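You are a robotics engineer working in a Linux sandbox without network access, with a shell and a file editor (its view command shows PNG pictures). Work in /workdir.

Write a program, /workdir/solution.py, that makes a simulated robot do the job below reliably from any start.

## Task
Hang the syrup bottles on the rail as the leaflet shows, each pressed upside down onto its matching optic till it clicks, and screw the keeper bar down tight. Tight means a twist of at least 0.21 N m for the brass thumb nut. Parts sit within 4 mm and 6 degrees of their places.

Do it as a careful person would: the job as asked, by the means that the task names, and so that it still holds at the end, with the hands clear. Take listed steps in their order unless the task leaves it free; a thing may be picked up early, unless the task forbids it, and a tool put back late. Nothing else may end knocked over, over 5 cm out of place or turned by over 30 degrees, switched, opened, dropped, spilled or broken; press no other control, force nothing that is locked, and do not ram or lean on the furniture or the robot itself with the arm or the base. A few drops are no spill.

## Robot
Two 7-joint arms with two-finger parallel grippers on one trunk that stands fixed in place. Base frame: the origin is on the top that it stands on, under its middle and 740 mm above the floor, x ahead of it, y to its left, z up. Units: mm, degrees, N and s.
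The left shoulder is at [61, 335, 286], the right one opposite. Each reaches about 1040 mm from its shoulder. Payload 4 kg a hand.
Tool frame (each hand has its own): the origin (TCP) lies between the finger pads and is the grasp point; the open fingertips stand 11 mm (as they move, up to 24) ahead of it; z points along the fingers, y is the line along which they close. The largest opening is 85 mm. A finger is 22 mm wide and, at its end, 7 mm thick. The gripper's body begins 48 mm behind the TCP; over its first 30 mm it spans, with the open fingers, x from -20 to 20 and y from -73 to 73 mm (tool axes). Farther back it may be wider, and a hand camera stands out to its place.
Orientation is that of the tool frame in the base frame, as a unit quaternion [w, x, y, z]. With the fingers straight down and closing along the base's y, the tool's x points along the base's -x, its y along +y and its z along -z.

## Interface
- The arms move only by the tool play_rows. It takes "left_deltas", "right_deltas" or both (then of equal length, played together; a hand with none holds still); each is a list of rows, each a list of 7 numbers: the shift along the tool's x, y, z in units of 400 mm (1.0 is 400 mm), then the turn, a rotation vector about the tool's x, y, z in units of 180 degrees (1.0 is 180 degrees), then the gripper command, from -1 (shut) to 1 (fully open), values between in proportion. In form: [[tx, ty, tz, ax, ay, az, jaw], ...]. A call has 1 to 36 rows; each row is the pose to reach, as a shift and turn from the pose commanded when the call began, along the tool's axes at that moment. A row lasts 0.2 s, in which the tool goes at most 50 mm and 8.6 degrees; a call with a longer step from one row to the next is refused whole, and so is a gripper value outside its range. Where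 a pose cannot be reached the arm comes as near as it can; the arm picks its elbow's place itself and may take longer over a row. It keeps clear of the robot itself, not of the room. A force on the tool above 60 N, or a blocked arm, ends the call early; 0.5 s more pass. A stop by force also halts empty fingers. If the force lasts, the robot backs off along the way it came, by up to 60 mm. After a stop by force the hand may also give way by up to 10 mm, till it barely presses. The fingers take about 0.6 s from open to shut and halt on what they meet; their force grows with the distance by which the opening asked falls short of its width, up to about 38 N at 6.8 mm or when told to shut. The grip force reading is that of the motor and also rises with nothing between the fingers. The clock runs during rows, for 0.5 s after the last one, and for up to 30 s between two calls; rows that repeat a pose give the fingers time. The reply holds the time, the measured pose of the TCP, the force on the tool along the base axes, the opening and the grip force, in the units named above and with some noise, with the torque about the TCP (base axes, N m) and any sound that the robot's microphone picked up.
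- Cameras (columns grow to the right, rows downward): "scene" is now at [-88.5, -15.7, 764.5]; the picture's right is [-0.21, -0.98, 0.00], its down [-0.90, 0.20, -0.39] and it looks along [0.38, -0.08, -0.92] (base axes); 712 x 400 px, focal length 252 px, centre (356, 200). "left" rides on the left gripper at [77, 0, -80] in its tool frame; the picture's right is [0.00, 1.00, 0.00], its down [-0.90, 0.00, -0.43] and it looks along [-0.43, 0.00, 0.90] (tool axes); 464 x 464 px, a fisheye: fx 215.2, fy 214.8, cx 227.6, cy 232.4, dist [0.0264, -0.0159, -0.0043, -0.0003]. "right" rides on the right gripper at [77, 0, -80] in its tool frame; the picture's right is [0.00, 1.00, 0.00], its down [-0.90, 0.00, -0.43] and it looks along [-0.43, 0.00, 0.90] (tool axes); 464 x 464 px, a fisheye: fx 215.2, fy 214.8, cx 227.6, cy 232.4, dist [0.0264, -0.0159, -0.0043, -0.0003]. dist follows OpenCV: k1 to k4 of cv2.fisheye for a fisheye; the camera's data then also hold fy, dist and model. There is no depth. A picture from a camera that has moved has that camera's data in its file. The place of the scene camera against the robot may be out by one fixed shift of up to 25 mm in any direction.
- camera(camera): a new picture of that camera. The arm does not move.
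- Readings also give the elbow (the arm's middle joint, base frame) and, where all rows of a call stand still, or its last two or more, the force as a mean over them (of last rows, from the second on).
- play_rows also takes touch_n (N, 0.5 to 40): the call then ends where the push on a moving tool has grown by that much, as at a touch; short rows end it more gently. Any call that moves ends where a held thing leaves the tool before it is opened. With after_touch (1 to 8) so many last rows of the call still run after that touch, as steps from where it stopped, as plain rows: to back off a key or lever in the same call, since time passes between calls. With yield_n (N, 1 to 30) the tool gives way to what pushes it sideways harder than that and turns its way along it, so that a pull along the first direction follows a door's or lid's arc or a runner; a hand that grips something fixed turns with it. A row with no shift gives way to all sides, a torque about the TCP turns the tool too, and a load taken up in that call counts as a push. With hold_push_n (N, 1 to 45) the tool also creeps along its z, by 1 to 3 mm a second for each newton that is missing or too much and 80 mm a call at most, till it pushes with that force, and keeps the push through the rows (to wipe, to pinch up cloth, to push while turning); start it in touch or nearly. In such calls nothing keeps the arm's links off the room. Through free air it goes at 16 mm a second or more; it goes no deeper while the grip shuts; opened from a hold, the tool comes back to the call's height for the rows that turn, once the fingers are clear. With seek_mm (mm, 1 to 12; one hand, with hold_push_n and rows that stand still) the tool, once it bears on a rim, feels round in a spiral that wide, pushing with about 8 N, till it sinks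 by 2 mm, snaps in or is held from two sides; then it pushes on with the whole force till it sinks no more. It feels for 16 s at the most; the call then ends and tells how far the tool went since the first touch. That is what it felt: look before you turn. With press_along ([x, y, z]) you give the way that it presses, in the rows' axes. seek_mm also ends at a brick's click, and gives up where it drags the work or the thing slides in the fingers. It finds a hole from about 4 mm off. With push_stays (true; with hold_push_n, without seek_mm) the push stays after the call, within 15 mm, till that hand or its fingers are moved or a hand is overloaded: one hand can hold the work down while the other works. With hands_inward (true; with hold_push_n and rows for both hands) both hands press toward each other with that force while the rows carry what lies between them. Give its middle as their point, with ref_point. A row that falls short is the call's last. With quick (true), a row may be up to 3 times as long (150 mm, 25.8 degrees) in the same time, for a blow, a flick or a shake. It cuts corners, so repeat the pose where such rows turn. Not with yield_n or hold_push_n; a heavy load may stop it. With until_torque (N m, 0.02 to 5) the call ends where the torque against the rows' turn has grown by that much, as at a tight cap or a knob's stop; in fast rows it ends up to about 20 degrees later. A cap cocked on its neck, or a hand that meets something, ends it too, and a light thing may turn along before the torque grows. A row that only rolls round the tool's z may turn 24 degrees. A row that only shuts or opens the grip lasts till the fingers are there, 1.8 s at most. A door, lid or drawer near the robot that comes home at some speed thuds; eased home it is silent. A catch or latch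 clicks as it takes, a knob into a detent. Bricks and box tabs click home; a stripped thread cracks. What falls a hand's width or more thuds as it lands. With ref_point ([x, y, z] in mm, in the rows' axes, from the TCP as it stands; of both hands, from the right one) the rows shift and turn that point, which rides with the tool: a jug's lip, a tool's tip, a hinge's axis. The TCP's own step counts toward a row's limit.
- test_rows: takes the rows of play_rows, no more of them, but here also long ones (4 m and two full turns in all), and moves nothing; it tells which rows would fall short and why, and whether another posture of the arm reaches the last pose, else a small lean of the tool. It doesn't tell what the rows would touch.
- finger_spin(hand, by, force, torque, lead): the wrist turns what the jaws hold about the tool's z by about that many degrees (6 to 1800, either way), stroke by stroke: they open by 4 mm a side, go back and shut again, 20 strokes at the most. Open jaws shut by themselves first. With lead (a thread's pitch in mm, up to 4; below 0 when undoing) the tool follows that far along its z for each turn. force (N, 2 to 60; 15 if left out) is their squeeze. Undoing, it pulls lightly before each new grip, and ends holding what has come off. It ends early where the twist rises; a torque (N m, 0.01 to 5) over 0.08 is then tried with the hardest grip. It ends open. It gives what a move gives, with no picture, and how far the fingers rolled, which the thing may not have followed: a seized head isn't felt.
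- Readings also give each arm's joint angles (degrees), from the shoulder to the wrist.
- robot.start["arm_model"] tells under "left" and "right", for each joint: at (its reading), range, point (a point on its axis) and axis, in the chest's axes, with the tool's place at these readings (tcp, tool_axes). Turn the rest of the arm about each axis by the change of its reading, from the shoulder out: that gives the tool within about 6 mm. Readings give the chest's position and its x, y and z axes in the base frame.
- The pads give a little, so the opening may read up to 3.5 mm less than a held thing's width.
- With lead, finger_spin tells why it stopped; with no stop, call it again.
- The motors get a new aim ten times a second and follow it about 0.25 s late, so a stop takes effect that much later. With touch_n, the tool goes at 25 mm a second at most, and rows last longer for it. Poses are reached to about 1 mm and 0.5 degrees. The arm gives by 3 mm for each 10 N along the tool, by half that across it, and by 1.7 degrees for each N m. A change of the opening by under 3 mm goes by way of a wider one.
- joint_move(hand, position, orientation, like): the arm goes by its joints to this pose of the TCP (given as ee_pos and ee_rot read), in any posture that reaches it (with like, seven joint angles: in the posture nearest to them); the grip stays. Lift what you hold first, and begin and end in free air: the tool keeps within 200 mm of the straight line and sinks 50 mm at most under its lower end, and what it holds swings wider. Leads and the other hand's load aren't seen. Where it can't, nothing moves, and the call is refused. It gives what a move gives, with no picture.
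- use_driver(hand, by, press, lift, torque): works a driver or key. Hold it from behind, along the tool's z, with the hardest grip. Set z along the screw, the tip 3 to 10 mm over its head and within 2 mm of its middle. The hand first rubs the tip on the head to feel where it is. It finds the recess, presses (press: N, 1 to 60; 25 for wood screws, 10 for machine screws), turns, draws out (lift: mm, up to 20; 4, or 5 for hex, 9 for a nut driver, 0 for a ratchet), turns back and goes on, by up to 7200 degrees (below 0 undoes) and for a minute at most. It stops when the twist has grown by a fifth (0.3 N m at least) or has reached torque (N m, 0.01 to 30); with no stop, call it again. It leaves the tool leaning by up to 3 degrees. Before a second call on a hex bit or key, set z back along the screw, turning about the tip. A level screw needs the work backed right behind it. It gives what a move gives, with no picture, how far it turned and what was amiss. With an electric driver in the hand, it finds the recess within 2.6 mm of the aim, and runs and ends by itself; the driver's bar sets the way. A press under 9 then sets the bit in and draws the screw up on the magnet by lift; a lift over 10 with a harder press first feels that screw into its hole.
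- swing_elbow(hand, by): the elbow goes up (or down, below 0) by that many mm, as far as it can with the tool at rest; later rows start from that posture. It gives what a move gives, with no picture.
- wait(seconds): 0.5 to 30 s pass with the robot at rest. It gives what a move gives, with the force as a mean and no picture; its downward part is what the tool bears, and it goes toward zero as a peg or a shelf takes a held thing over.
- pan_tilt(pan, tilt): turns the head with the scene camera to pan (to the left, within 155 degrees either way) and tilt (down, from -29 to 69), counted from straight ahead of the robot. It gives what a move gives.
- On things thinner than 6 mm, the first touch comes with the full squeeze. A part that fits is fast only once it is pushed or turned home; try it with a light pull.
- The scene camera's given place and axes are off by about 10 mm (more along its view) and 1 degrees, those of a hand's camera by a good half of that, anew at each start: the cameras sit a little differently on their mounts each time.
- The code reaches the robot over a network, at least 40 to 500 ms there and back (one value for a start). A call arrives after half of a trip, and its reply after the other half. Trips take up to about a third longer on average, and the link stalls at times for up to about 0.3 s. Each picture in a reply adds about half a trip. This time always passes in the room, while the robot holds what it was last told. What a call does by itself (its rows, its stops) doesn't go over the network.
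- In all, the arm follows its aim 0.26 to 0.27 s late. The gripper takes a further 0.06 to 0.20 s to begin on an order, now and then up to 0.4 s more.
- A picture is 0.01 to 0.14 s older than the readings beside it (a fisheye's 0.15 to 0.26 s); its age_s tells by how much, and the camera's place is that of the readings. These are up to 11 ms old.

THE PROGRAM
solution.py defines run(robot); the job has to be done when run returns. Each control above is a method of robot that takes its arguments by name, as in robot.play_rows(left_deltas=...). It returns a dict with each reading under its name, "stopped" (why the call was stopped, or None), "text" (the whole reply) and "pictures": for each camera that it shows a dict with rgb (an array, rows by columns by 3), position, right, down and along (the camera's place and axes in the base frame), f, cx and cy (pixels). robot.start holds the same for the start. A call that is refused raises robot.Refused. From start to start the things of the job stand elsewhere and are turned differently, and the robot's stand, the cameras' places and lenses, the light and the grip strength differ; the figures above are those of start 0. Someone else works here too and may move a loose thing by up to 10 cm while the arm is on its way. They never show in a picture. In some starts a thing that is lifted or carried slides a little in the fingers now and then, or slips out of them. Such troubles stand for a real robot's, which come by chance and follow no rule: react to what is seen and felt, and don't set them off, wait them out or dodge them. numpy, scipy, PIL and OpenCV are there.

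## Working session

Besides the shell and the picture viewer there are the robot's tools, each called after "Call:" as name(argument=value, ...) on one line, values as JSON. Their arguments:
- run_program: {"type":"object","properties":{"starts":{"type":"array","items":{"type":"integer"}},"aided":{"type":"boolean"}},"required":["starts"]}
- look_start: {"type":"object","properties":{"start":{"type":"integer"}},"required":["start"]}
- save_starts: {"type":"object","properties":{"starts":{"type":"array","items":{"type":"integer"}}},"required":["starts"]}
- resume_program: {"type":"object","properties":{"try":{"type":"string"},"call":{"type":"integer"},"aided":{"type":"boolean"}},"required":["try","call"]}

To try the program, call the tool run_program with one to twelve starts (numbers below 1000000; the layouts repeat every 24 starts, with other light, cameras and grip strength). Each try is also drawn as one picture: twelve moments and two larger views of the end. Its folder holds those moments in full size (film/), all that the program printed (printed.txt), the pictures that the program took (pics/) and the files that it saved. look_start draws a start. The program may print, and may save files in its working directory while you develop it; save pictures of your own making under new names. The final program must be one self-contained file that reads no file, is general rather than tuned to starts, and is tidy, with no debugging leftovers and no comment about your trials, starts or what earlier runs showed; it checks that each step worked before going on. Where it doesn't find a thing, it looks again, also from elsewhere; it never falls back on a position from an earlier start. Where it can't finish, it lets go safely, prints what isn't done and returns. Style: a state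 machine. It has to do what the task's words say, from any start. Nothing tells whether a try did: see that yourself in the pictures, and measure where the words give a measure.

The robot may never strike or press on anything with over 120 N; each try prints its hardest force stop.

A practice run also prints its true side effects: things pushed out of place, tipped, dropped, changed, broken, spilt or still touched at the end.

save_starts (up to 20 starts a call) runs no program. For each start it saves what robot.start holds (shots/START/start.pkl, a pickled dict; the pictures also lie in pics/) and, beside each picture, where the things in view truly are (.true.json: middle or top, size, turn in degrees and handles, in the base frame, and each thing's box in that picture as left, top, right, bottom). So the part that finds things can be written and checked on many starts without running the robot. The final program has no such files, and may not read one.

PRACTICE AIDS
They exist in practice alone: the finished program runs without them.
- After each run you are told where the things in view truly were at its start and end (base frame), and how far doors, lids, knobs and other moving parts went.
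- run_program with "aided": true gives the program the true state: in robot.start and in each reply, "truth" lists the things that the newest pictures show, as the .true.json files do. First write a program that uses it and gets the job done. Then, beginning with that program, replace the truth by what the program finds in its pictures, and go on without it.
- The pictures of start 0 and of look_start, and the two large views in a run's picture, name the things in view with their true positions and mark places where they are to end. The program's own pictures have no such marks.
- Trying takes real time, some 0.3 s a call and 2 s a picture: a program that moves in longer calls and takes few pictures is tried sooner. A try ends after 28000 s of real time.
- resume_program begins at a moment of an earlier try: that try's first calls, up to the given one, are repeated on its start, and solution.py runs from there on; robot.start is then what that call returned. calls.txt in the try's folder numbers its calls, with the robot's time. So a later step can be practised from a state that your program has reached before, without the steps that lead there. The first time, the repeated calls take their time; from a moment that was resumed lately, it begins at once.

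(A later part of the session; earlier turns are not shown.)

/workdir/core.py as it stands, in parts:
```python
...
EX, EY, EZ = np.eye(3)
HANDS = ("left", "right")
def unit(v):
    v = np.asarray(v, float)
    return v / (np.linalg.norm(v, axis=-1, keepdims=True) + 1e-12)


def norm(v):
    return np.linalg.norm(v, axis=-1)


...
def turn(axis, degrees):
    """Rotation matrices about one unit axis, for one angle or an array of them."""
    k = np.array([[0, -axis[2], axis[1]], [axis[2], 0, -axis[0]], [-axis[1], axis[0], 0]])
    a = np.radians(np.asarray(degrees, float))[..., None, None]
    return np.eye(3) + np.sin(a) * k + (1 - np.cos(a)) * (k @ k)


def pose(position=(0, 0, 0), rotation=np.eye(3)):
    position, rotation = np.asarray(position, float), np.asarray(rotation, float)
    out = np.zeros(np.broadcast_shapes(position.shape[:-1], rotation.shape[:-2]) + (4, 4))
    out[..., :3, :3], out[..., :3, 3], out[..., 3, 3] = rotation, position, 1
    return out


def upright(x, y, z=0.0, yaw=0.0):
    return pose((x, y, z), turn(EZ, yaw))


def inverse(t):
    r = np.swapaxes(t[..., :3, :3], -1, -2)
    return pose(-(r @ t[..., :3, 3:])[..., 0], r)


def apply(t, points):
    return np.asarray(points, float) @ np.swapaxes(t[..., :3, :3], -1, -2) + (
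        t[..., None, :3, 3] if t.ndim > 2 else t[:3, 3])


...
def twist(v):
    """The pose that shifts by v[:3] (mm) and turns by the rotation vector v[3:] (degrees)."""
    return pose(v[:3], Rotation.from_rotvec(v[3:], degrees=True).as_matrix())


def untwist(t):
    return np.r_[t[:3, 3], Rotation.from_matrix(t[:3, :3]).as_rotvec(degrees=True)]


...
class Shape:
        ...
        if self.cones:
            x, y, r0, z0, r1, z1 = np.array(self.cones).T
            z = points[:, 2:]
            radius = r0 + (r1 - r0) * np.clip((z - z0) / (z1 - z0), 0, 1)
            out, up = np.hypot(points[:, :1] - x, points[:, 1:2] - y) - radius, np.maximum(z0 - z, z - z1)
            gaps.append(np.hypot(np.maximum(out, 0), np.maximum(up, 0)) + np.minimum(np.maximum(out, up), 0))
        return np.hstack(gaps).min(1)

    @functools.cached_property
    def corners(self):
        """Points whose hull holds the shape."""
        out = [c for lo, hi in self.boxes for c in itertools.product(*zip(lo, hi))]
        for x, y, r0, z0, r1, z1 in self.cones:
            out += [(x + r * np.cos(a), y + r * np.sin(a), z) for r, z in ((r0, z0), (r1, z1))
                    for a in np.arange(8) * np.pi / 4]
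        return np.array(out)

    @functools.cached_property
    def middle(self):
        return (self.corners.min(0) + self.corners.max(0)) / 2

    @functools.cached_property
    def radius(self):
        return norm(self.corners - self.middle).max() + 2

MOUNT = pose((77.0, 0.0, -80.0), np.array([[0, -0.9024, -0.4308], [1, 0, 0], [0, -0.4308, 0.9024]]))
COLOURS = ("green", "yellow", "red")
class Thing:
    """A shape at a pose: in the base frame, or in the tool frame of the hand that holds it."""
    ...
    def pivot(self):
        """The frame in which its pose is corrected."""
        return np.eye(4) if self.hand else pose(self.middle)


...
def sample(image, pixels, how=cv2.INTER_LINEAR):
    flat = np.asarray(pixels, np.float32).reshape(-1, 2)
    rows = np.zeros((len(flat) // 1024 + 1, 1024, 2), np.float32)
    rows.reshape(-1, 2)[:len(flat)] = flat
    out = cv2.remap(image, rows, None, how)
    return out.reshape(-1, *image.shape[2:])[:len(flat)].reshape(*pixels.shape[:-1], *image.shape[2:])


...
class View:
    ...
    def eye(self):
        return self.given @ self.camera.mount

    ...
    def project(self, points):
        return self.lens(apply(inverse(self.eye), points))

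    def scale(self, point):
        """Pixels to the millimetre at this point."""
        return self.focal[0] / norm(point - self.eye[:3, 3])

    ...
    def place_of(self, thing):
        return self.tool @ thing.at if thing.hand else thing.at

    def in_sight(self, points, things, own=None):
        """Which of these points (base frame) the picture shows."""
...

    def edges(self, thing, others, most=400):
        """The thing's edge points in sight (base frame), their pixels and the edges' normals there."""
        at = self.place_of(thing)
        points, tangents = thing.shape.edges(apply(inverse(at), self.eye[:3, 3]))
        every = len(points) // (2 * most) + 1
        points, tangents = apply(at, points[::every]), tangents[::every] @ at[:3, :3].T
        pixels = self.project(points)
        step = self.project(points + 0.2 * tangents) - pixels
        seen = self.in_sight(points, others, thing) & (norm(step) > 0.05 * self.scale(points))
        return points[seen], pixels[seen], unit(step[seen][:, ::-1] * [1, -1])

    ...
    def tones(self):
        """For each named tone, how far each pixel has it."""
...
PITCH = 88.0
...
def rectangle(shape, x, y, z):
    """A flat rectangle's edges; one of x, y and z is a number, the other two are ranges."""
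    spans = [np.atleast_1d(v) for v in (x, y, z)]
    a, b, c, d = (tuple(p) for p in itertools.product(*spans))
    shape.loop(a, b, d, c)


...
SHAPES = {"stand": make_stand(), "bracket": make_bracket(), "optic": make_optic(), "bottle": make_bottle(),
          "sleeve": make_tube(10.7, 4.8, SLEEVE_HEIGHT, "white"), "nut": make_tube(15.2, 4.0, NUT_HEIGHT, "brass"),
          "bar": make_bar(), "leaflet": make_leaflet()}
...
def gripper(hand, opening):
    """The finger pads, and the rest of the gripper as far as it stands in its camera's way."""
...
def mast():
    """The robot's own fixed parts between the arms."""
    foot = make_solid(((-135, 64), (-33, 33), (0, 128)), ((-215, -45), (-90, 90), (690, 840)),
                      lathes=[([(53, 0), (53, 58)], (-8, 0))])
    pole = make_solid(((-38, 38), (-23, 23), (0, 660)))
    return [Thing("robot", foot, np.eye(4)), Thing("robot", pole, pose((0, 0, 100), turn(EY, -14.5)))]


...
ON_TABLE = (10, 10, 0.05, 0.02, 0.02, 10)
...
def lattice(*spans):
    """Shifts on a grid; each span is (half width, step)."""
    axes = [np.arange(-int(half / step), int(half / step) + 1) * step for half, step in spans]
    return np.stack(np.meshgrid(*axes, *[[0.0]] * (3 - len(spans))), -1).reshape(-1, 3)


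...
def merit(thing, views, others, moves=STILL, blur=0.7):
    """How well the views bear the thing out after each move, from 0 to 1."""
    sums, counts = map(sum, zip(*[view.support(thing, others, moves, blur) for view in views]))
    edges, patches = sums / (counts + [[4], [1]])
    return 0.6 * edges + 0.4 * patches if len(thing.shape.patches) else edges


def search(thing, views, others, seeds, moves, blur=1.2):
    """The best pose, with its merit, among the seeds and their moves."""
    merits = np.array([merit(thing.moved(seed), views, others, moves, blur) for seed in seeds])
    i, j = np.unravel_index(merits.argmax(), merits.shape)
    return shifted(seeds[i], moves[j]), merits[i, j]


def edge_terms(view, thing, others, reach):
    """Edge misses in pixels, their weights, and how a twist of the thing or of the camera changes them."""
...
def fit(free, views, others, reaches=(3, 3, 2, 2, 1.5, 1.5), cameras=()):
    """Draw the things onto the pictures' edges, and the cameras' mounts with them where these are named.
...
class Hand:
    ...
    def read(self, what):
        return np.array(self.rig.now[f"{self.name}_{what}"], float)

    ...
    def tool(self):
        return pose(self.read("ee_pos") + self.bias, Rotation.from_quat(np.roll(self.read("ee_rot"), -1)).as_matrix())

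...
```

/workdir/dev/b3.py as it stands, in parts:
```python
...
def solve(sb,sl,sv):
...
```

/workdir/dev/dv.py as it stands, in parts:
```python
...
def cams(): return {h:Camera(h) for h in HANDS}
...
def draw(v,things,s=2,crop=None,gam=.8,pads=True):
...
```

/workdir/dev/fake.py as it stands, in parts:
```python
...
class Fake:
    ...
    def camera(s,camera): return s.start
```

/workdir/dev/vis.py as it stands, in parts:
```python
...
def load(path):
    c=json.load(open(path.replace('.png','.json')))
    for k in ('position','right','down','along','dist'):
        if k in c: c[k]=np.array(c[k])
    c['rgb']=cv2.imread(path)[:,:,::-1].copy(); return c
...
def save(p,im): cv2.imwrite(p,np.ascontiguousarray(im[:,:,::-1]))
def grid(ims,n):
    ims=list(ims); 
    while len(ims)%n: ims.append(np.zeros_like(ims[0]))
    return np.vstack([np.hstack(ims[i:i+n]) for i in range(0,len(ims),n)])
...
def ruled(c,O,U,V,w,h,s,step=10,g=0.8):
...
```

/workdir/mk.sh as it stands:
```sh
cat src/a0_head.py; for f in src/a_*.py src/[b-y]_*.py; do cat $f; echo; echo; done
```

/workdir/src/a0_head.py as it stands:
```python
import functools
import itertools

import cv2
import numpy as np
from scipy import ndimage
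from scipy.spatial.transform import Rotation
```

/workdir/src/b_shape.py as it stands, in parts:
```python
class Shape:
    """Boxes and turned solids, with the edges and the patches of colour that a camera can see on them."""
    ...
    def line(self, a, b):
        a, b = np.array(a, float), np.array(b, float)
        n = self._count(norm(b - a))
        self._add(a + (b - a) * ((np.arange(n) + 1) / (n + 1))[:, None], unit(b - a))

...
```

View /workdir/v/a.png

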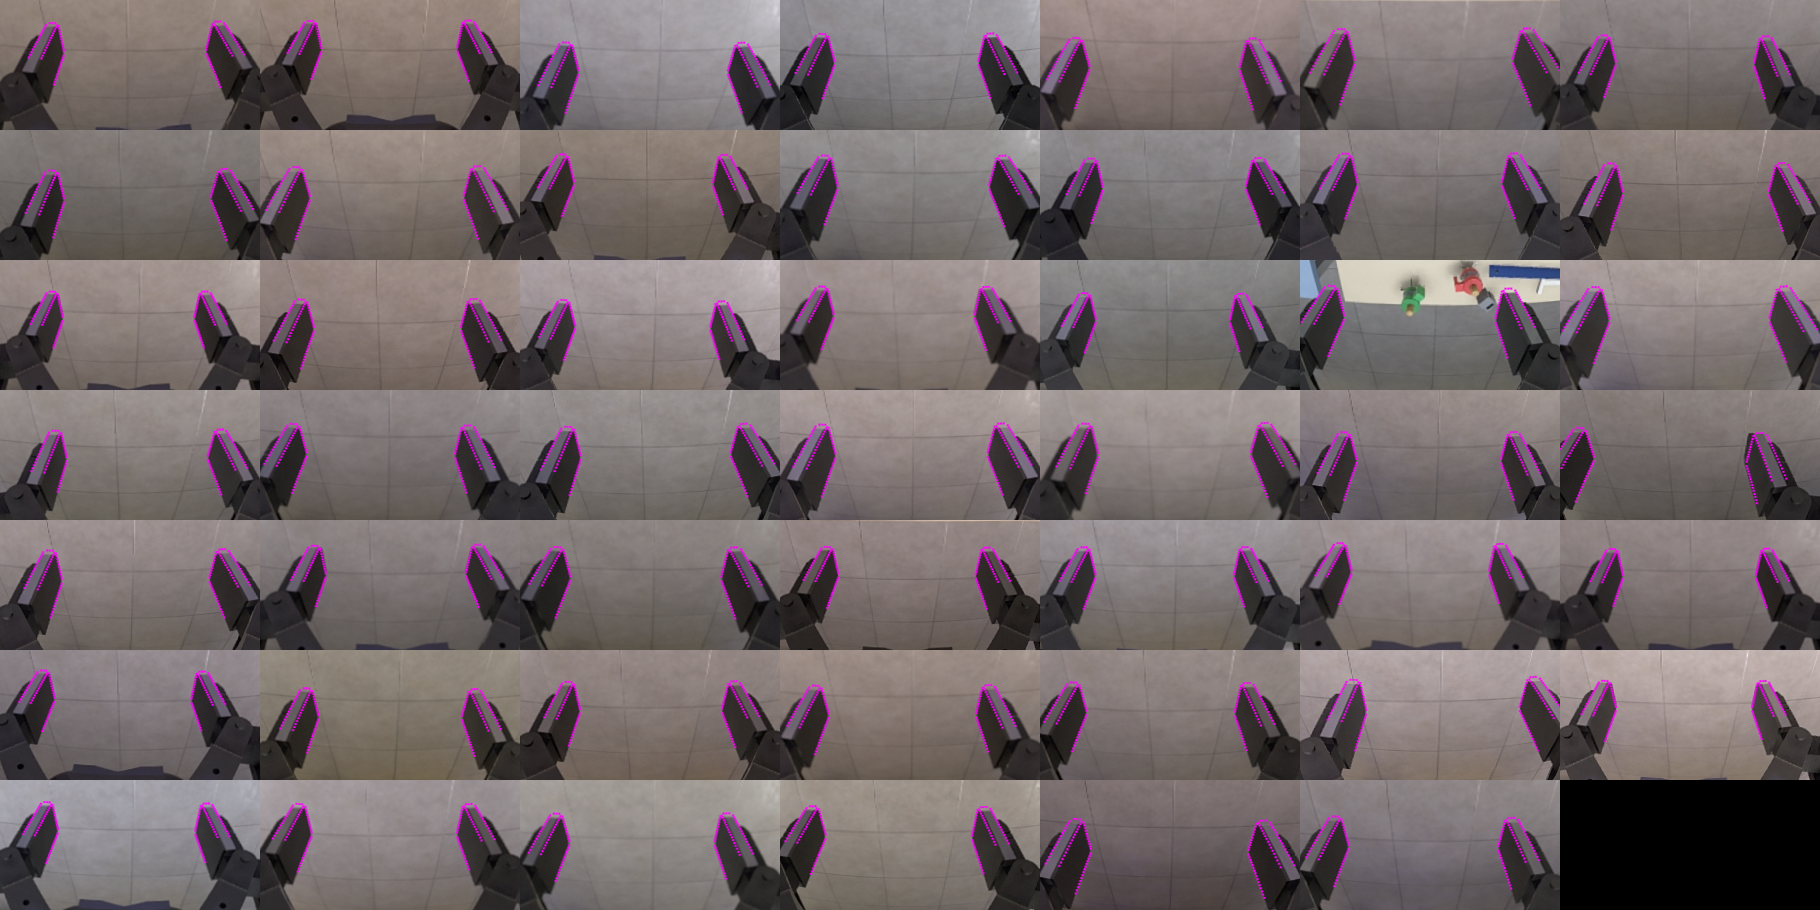

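```bash
cd /workdir; export OMP_NUM_THREADS=1; cat > src/i_find.py <<'EOF'
CELL = 4.0
GROUND = np.stack(np.meshgrid(np.arange(-200, 600, CELL), np.arange(-900, 600, CELL), [0.0], indexing="ij"), -1)[:, :, 0]


def rough_calibration(view):
    """Learn a camera's place from the finger pads in its picture, and the table's hue in it."""
    (pads, rest), screens = view.screens, view.screens
    view.screens = [rest]
    at, _ = search(pads, [view], [], [np.eye(4)], lattice((16, 2), (16, 2), (22, 2.5)), blur=2.5)
    at, _ = search(pads, [view], [], [at], lattice((3, 0.75), (3, 0.75), (4.5, 1.5)))
    view.camera.mount = pose(-at[:3, 3] @ MOUNT[:3, :3])
    fit({pads: [0.01] * 6}, [view], [], cameras=[view.camera])
    view.screens = screens
    points = view.tool[:3, 3] * [0, 1, 0] + 280 * EX + lattice((100, 10), (200, 10))
    red, blue = view.hues
    view.camera.table_hue = float(np.median(sample(blue - red, view.project(points[view.in_sight(points, [])]))))


def chart(views, tone, z):
    """How far the views agree that there is this tone at each place of the ground grid, at this height."""
    points = (GROUND + z * EZ).reshape(-1, 3)
    total, weight = np.zeros(len(points)), np.full(len(points), 0.05)
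    for view in views:
        pixels = view.project(points)
        w = np.minimum(view.scale(points), 0.6) * sample(view.clear, pixels)
        total, weight = total + w * sample(view.tones[tone], pixels), weight + w
    return np.float32(total / weight).reshape(GROUND.shape[:2])


def spread(image, x, y=None):
    return cv2.GaussianBlur(image, (0, 0), (y or x) / CELL, sigmaY=x / CELL)


def peaks(image, count, apart):
    top = (image == ndimage.maximum_filter(image, int(2 * apart / CELL) + 1)) & (image > 0.15 * image.max())
    return GROUND[top][np.argsort(-image[top])[:count]]


def find_stand(views, others):
    """The stand, found by its three labels in a row, and its merit."""
    labels = [spread(chart(views, colour, 8.3), 9, 14) for colour in COLOURS]
    cells = int(PITCH / CELL)
    rows = np.max([np.roll(a, cells, 1) * b * np.roll(c, -cells, 1) for a, b, c in itertools.permutations(labels)], axis=0)
    stand, found = Thing("stand", SHAPES["stand"], np.eye(4)), []
    for label in peaks(rows, 2, 60):
        seeds = [upright(*label, yaw) @ upright(-47, 0) for yaw in np.arange(-10, 11, 2.5)]
        found.append(search(stand, views, others, seeds, lattice((12, 4), (16, 4)), blur=2.0))
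    stand.at = max(found, key=lambda f: f[1])[0] if found else stand.at
    seeds = [stand.at @ upright(0, 0, 0, yaw) for yaw in (-1, 0, 1)]
    stand.at, _ = search(stand, views, others, seeds, lattice((4, 2), (4, 2)))
    return stand
EOF
python - <<'EOF'
s=open('src/c_view.py').read()
s=s.replace('''    def edges(self, thing, others, most=400):''','''    @functools.cached_property
    def clear(self):
        """One at the pixels that show the room, zero at the rim and on the gripper."""
        offset = (np.stack(np.meshgrid(*[np.arange(2, n, 4) for n in self.rgb.shape[1::-1]]), -1) - self.centre) / self.focal
        rays = np.dstack([unit(offset) * np.sin(norm(offset))[..., None], np.cos(norm(offset))])
        seen = self.in_sight(apply(self.eye, 300 * rays.reshape(-1, 3)), []).reshape(rays.shape[:2])
        return cv2.resize(cv2.erode(np.float32(seen), None), self.rgb.shape[1::-1])

    def edges(self, thing, others, most=400):''')
open('src/c_view.py','w').write(s)
EOF
sh mk.sh > core.py
cat > dev/c4.py <<'EOF'
from dev.dv import *
def setup(ps):
    C=cams(); vs=[lv(p,C) for p in ps]
    for h in HANDS: rough_calibration(next(v for v in vs if v.hand==h))
    return C,vs
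def calib(C,vs,things):
    first=[next(v for v in vs if v.hand==h) for h in HANDS]
    free={t:ON_TABLE for t in things}
    for v in first: free[Thing('pads',v.screens[0].shape,np.eye(4),hand=v.hand)]=(.15,.1,.15,.05,.05,.05)
    sc=[v.screens for v in vs]
    for v in vs: v.screens=v.screens[1:]
    fit(free,vs,mast(),(4,4,3,3,2,2,1.5,1.5),list(C.values()))
    for v,s in zip(vs,sc): v.screens=s
if __name__=='__main__':
  for r in ('009_start24','009_start33','009_start39','009_start44'):
    t=time.time(); C,vs=setup(sorted(glob.glob(f'runs/{r}/pics/*t.png'))); print(time.time()-t,[c.table_hue for c in C.values()])
    st=find_stand(vs,mast()); print(time.time()-t,untwist(st.at),merit(st,vs,mast()),[untwist(c.mount) for c in C.values()])
    calib(C,vs,[st]); print(time.time()-t,untwist(st.at),merit(st,vs,mast()),[untwist(c.mount) for c in C.values()])
    if r=='009_start39': V.save('v/a.png',V.grid([draw(v,[st],2,(0,0,464,340)) for v in vs[2:]],2))
    ims=[np.uint8(255*np.dstack([chart(vs,a,z) for a in abc]))[::-1,::-1] for abc,z in ((('red','green','blue'),8),(('red','green','yellow'),78),(('grey',)*3,40),(('white',)*3,45),(('brass',)*3,18))]
    globals().setdefault('G',[]).extend(ims)
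  V.save('v/b.png',V.grid(G,5))
EOF
python -m dev.c4
```

```text
0.6292240619659424 [-0.26900917291641235, -0.22536125779151917]
3.7682862281799316 [129. -90.   0.   0.   0.   0.] [0.72] [array([-5.71,  3.1 , -3.87, -0.1 ,  0.02,  0.29]), array([ 3.85, -6.63, -1.89,  0.03,  0.59,  0.45])]
4.849430799484253 [129.15 -90.13  -0.    -0.     0.     0.01] [0.78] [array([-5.91,  3.32, -3.96,  0.01,  0.14,  0.31]), array([ 3.67, -7.6 , -1.6 , -0.52,  0.7 ,  0.5 ])]
0.7095797061920166 [-0.2367638647556305, -0.25696873664855957]
2.061049461364746 [ 179. -240.    0.    0.    0.    0.] [0.74] [array([ 0.05,  0.98, -3.14, -0.16, -0.2 , -0.22]), array([ -3.86,   4.96, -11.05,  -0.26,  -0.06,   0.26])]
2.8771181106567383 [ 179.48 -239.44   -0.     -0.     -0.     -0.03] [0.76] [array([ 0.32,  0.64, -3.15, -0.43, -0.37, -0.29]), array([ -3.06,   5.18, -11.12,  -0.11,  -0.31,   0.52])]
0.5048933029174805 [-0.19894357025623322, -0.18739117681980133]
1.8445336818695068 [ 179. -240.    0.    0.    0.    0.] [0.73] [array([-1.03,  0.99, -1.87, -0.18,  0.27,  0.5 ]), array([-3.66, -4.99, -3.01,  0.17, -0.31, -0.07])]
2.7481300830841064 [ 179.59 -239.82   -0.     -0.     -0.01   -0.07] [0.76] [array([-1.05,  0.6 , -1.78, -0.44,  0.3 ,  0.57]), array([-2.59, -5.32, -2.93,  0.03, -0.69,  0.18])]
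0.6498758792877197 [-0.22940495610237122, -0.28196173906326294]
2.4134368896484375 [ 179. -242.    0.    0.    0.    0.] [0.58] [array([-4.65,  4.2 , -0.47, -0.03,  0.06,  0.27]), array([-5.42, -2.16,  0.87, -0.07,  0.04,  0.12])]
3.361126184463501 [ 179.22 -240.58   -0.     -0.01   -0.01   -0.01] [0.69] [array([-4.52,  5.07, -1.06,  0.37,  0.13,  0.56]), array([-5.52, -2.74,  1.15, -0.47,  0.07,  0.08])]
```

View /workdir/v/a.png

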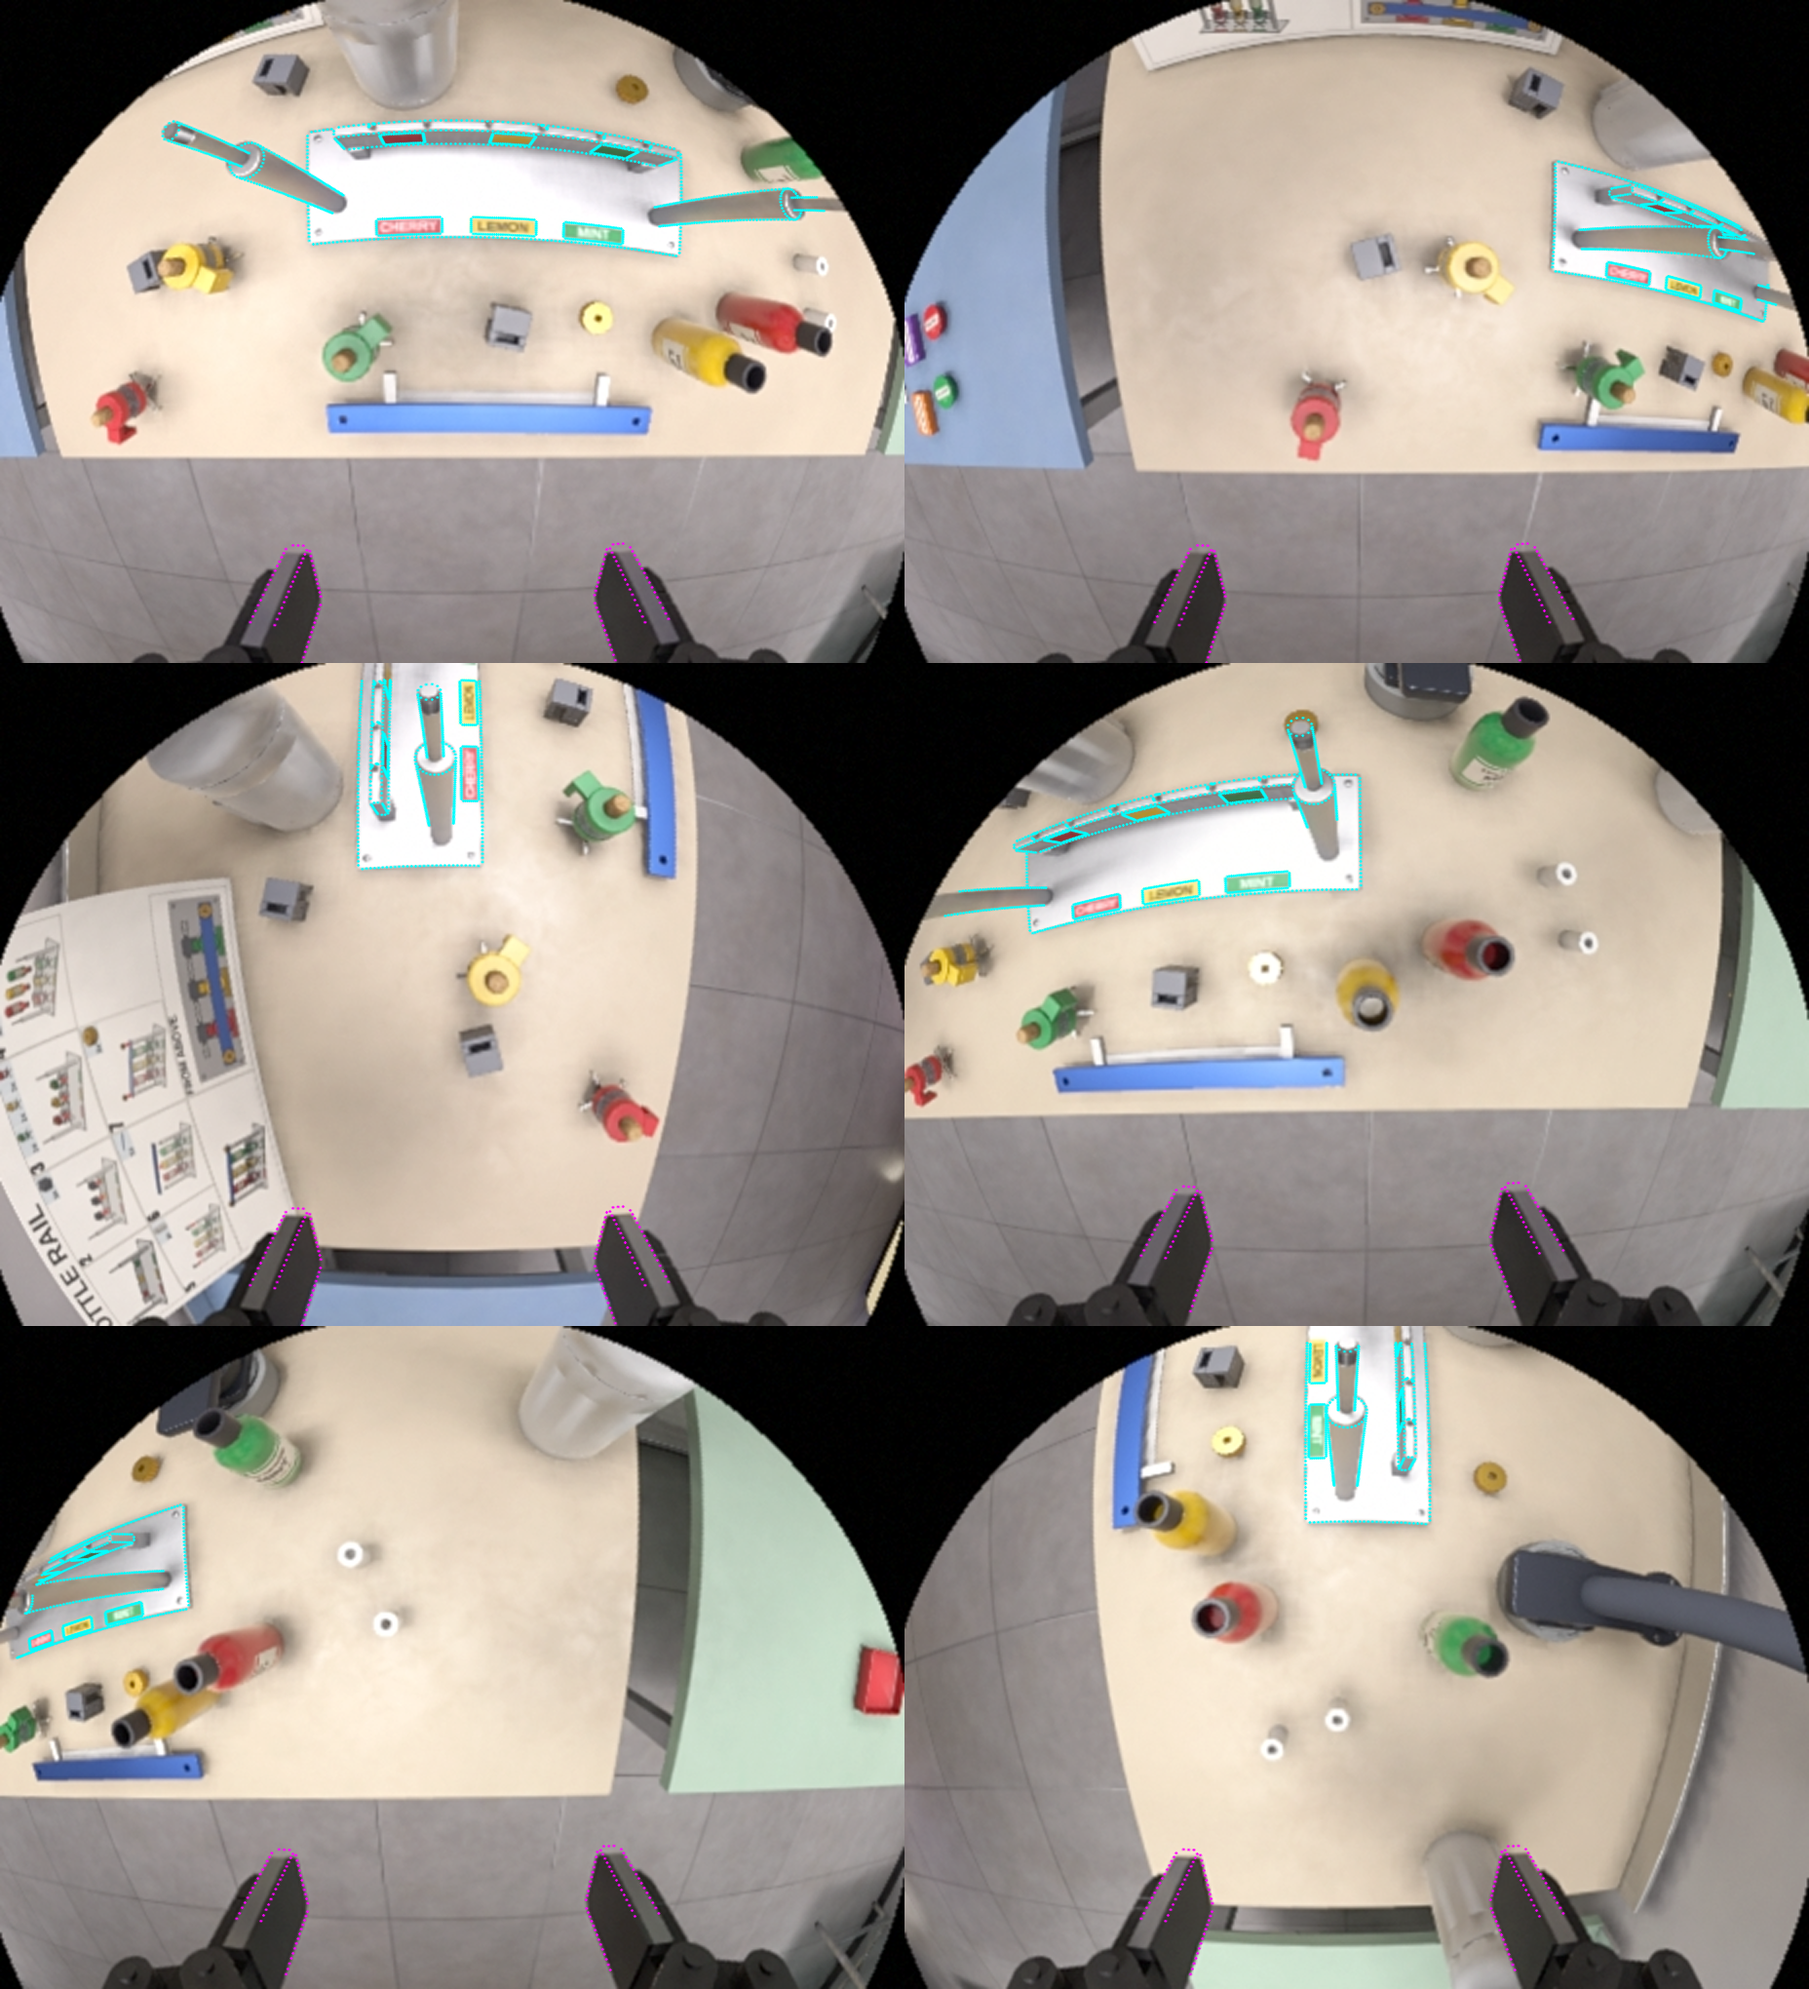

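View /workdir/v/b.png

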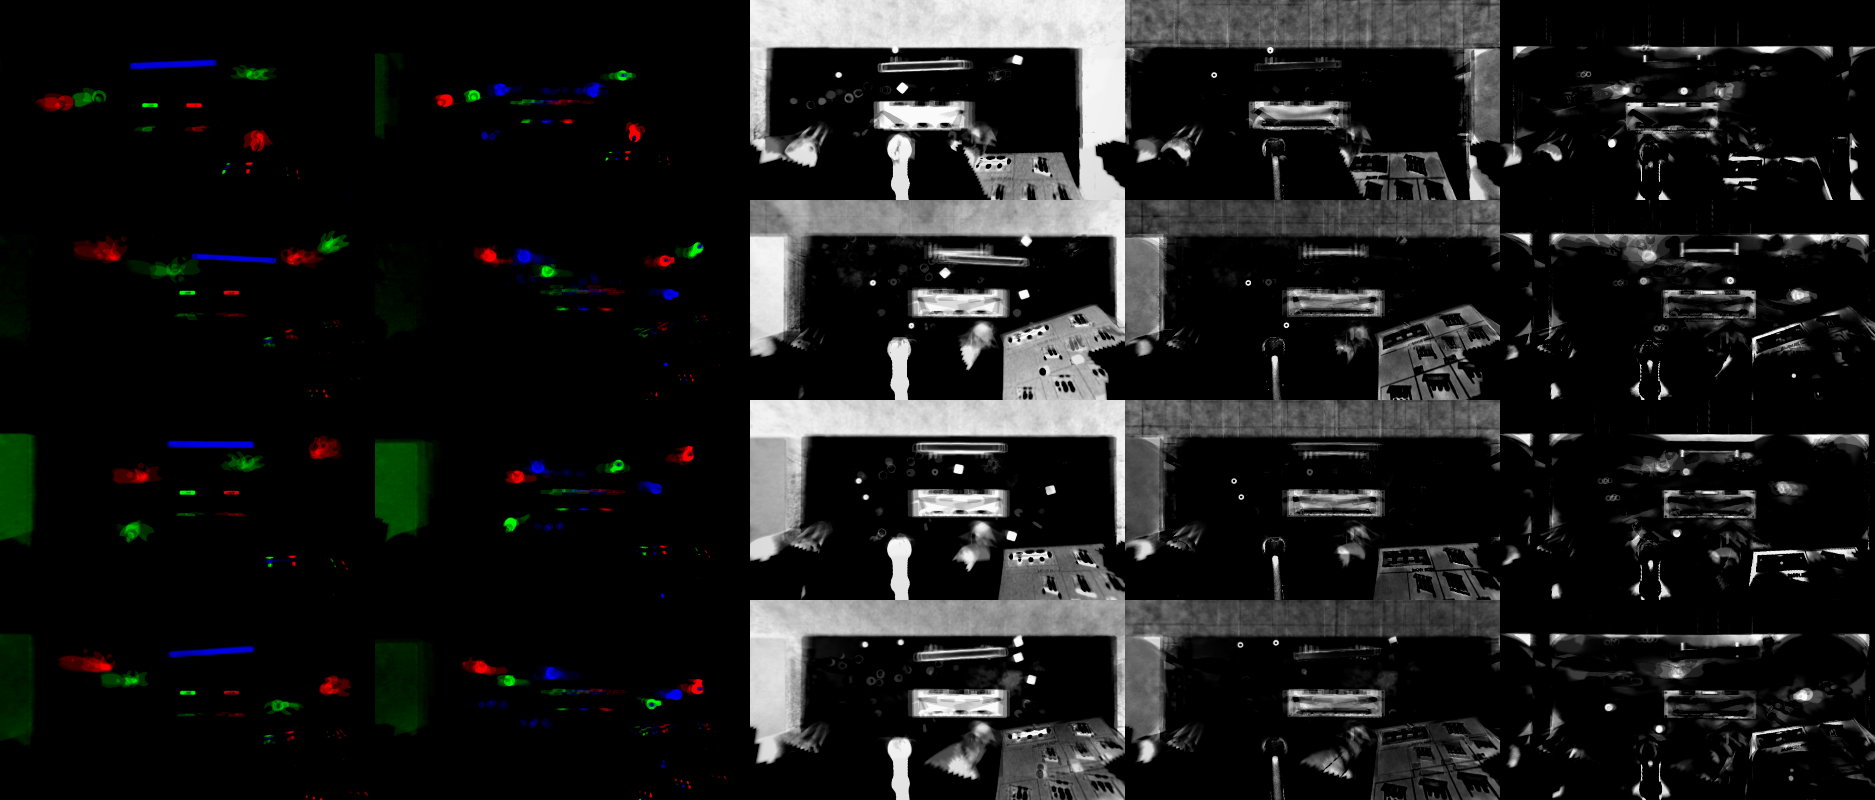

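```bash
cd /workdir; export OMP_NUM_THREADS=1; cat > dev/c5.py <<'EOF'
from dev.c4 import *
ims=[];T=[]
for r in ('009_start33','009_start39'):
    C,vs=setup(sorted(glob.glob(f'runs/{r}/pics/*t.png'))); st=find_stand(vs,mast()); calib(C,vs,[st])
    ps=sorted(glob.glob(f'runs/{r}/pics/*t.png'))
    cs=[V.cal(V.load(p),C['left' if 'left' in p else 'right'].mount) for p in ps]
    ims.append(V.ruled(cs[2],(395,-285,12),-EY,-EX,480,140,3.6,step=10))
    ims.append(V.ruled(cs[5],(395,-285,12),-EY,-EX,480,140,3.6,step=10))
    g=chart(vs,'grey',0); row=g[int((380+200)/4)]; ys=GROUND[0,:,1]; print(ys[np.flatnonzero(np.diff(row>.5))]); col=g[:,int((900+250)/4)]; print(GROUND[np.flatnonzero(np.diff(col>.5)),0,0])
V.save('v/a.png',np.vstack(ims))
EOF
python -m dev.c5
```

```text
[-900. -420. -272. -180. -172. -136. -128.  460.  468.  484.]
[476.]
[-900. -360. -352. -136. -128.  416.]
[472.]
```

View /workdir/v/a.png

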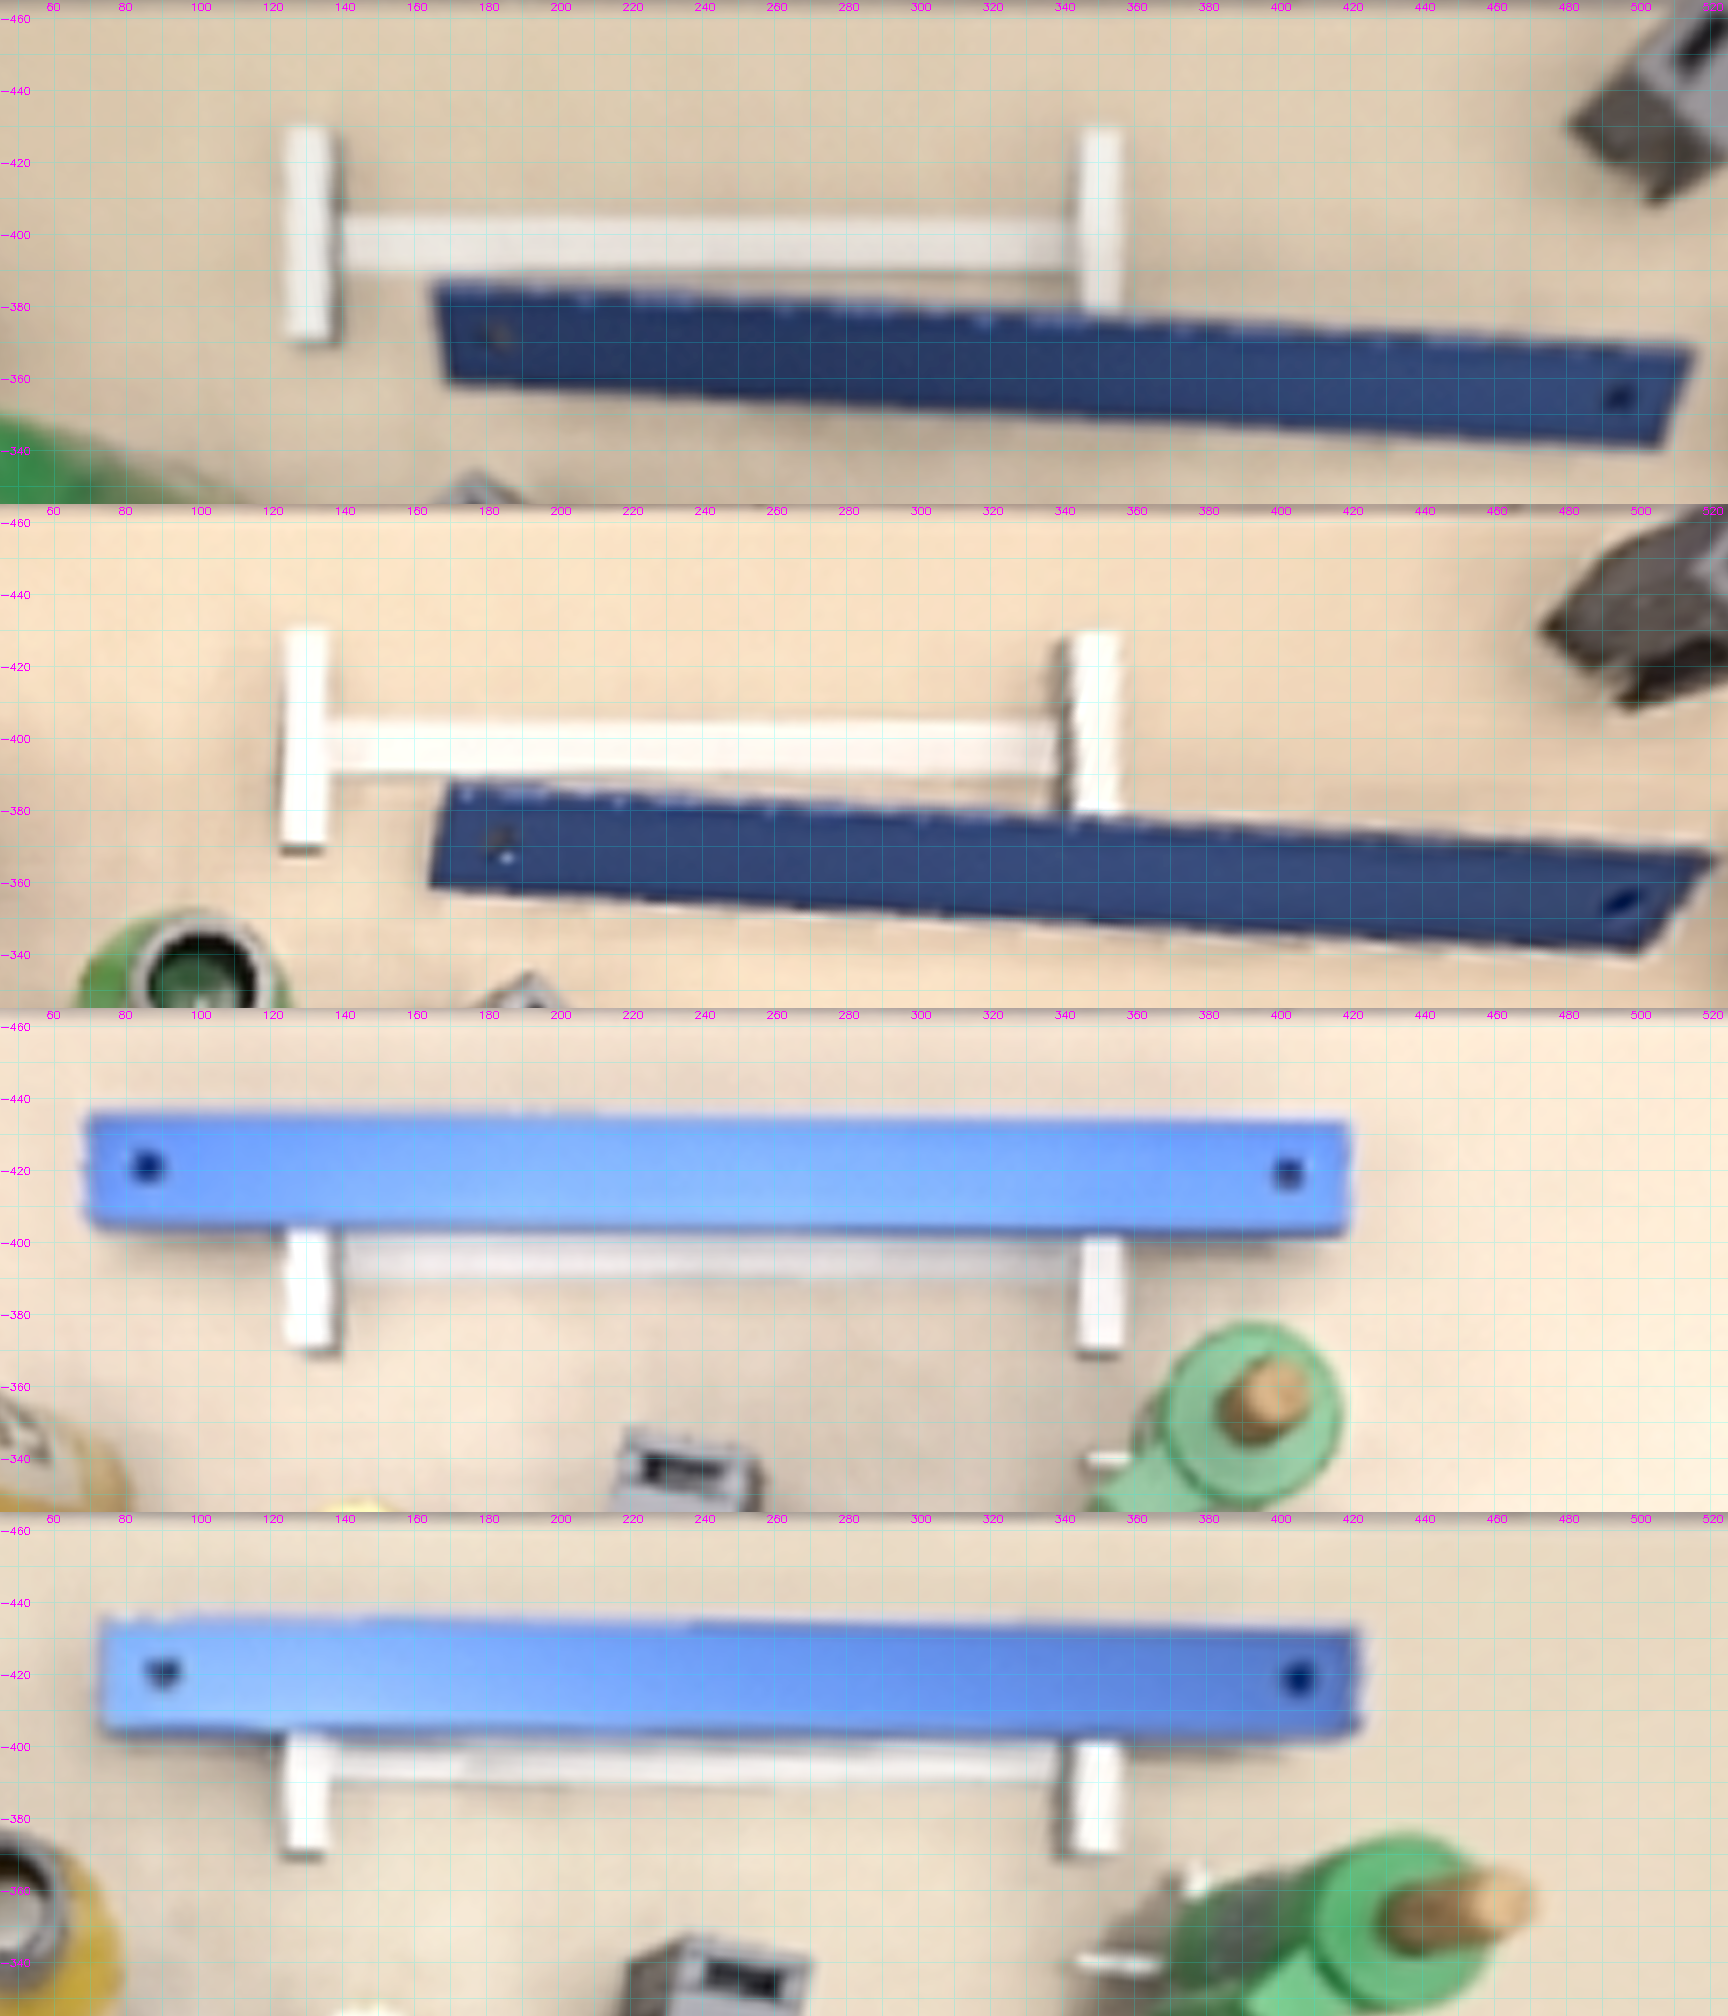

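```bash
cd /workdir; export OMP_NUM_THREADS=1; cat > dev/pf.py <<'EOF'
# parametric bundle on the new View
from dev.dv import *
def pbundle(views,items,D,keys,C,others=(),reaches=(3,3,2,2,1.5,1.5,1.5),cams=True):
    """items: list of (thing, fn or None, sig, views or None)"""
    Cl=list(C) if cams else []
    nk=len(keys); things=[i[0] for i in items]
    spread=np.concatenate([[3.]*nk,*[i[2] for i in items],*[(5,5,8,.7,.7,.7)]*len(Cl)])
    gone=np.concatenate([np.zeros(nk+6*len(items)),*[untwist(c.mount) for c in Cl]])
    for reach in reaches:
        H=np.diag(spread**-2.); g=-gone/spread**2; tot=cnt=0
        for t,fn,_,_ in items:
            if fn: t.shape=fn(D)
        for i,(t,fn,sig,vv) in enumerate(items):
            alts=[]
            if fn:
                rec=[]; orig=Shape._count
                Shape._count=lambda s,l:(rec.append(orig(s,l)) or rec[-1]); fn(D)
                for k,key in enumerate(keys):
                    it=iter(rec); Shape._count=lambda s,l:next(it); alts.append(fn({**D,key:D[key]+.1}))
                Shape._count=orig
            for v in vv or views:
                if t.hand not in (None,v.hand): continue
                oth=[o for o,_,_,ov in items if o is not t and (ov is None or v in ov)]+list(others)
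                miss,w,Jt,Jm=edge_terms(v,t,oth,reach)
                if not len(miss): continue
                J=np.zeros((len(miss),len(spread))); J[:,nk+6*i:nk+6*i+6]=Jt
                if v.camera in Cl: m=nk+6*len(items)+6*Cl.index(v.camera); J[:,m:m+6]=Jm
                if alts:
                    at=v.place_of(t); eye=apply(inverse(at),v.eye[:3,3]); P=v.edges(t,oth)[0]; A=apply(at,t.shape.edges(eye)[0])
                    idx=np.array([norm(A-p).argmin() for p in P]); piv=(v.tool if t.hand else t.pivot)[:3,:3]
                    for k,s2 in enumerate(alts):
                        B=apply(at,s2.edges(eye)[0])
                        if len(B)==len(A): J[:,k]=np.sum((B-A)[idx]/.1@piv*Jt[:,:3],1)
                H+=J.T@(J*w[:,None]); g+=J.T@(w*miss); tot+=(w*miss**2).sum(); cnt+=w.sum()
        x=np.linalg.solve(H,g); gone+=x
        for k,key in enumerate(keys): D[key]+=x[k]
        for it,st in zip([*things,*Cl],x[nk:].reshape(-1,6)):
            if isinstance(it,Camera): it.mount=it.mount@twist(st)
            else: it.at=it.pivot@twist(st)@inverse(it.pivot)@it.at
    sd=np.sqrt(np.diag(np.linalg.inv(H)))
    print('rms %.2f n %d'%(np.sqrt(tot/cnt),cnt),{k:'%.2f±%.2f'%(D[k],sd[i]) for i,k in enumerate(keys)})
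EOF
cat > dev/b4.py <<'EOF'
from dev.pf import *
from dev.c4 import setup
D=dict(w=210,h=305,p0=9,p1=193,pz0=14,pz1=78,kz0=27,kz1=42)
def leaf(D):
    s=Shape(5); s.box((-3,-1),(-D['w'],D['w']),(0,D['h']),'')
    rectangle(s,0,(-D['w'],D['w']),(0,D['h'])); rectangle(s,0,(D['p0'],D['p1']),(D['pz0'],D['pz1']))
    for z in ('kz0','kz1'): s.line((0,30,D[z]),(0,170,D[z]))
    return s
ps=sorted(glob.glob('runs/004_start9/pics/*t.png'))
C,vs=setup(ps); st=find_stand(vs[:2],mast()); fit({st:ON_TABLE},vs[:2],mast(),cameras=list(C.values())[:0]); vs=vs[1:]
L=Thing('leaf',leaf(D),upright(19,-638,0,19)@pose((100,0,3),turn(EY,-30)))
pbundle(vs,[(L,leaf,[30,30,30,5,5,5],None)],D,[],[],reaches=(14,14,12,10,8,6,6,4,4,3))
pbundle(vs,[(L,leaf,[30,30,30,5,5,5],None)],D,list(D),[],reaches=(6,5,4,4,3,3,2,2))
print(untwist(inverse(upright(19,-638,0,19))@L.at))
V.save('v/a.png',V.grid([draw(v,[L],1) for v in vs],4))
EOF
python -m dev.b4
```

```text
rms 0.68 n 1167 {}
rms 0.25 n 1665 {'w': '210.29±0.13', 'h': '299.61±0.25', 'p0': '8.59±0.22', 'p1': '193.24±0.31', 'pz0': '14.88±0.23', 'pz1': '74.05±0.21', 'kz0': '26.25±0.24', 'kz1': '41.50±0.24'}
[ 95.8   -0.65   6.82  -0.01 -30.02  -0.17]
```

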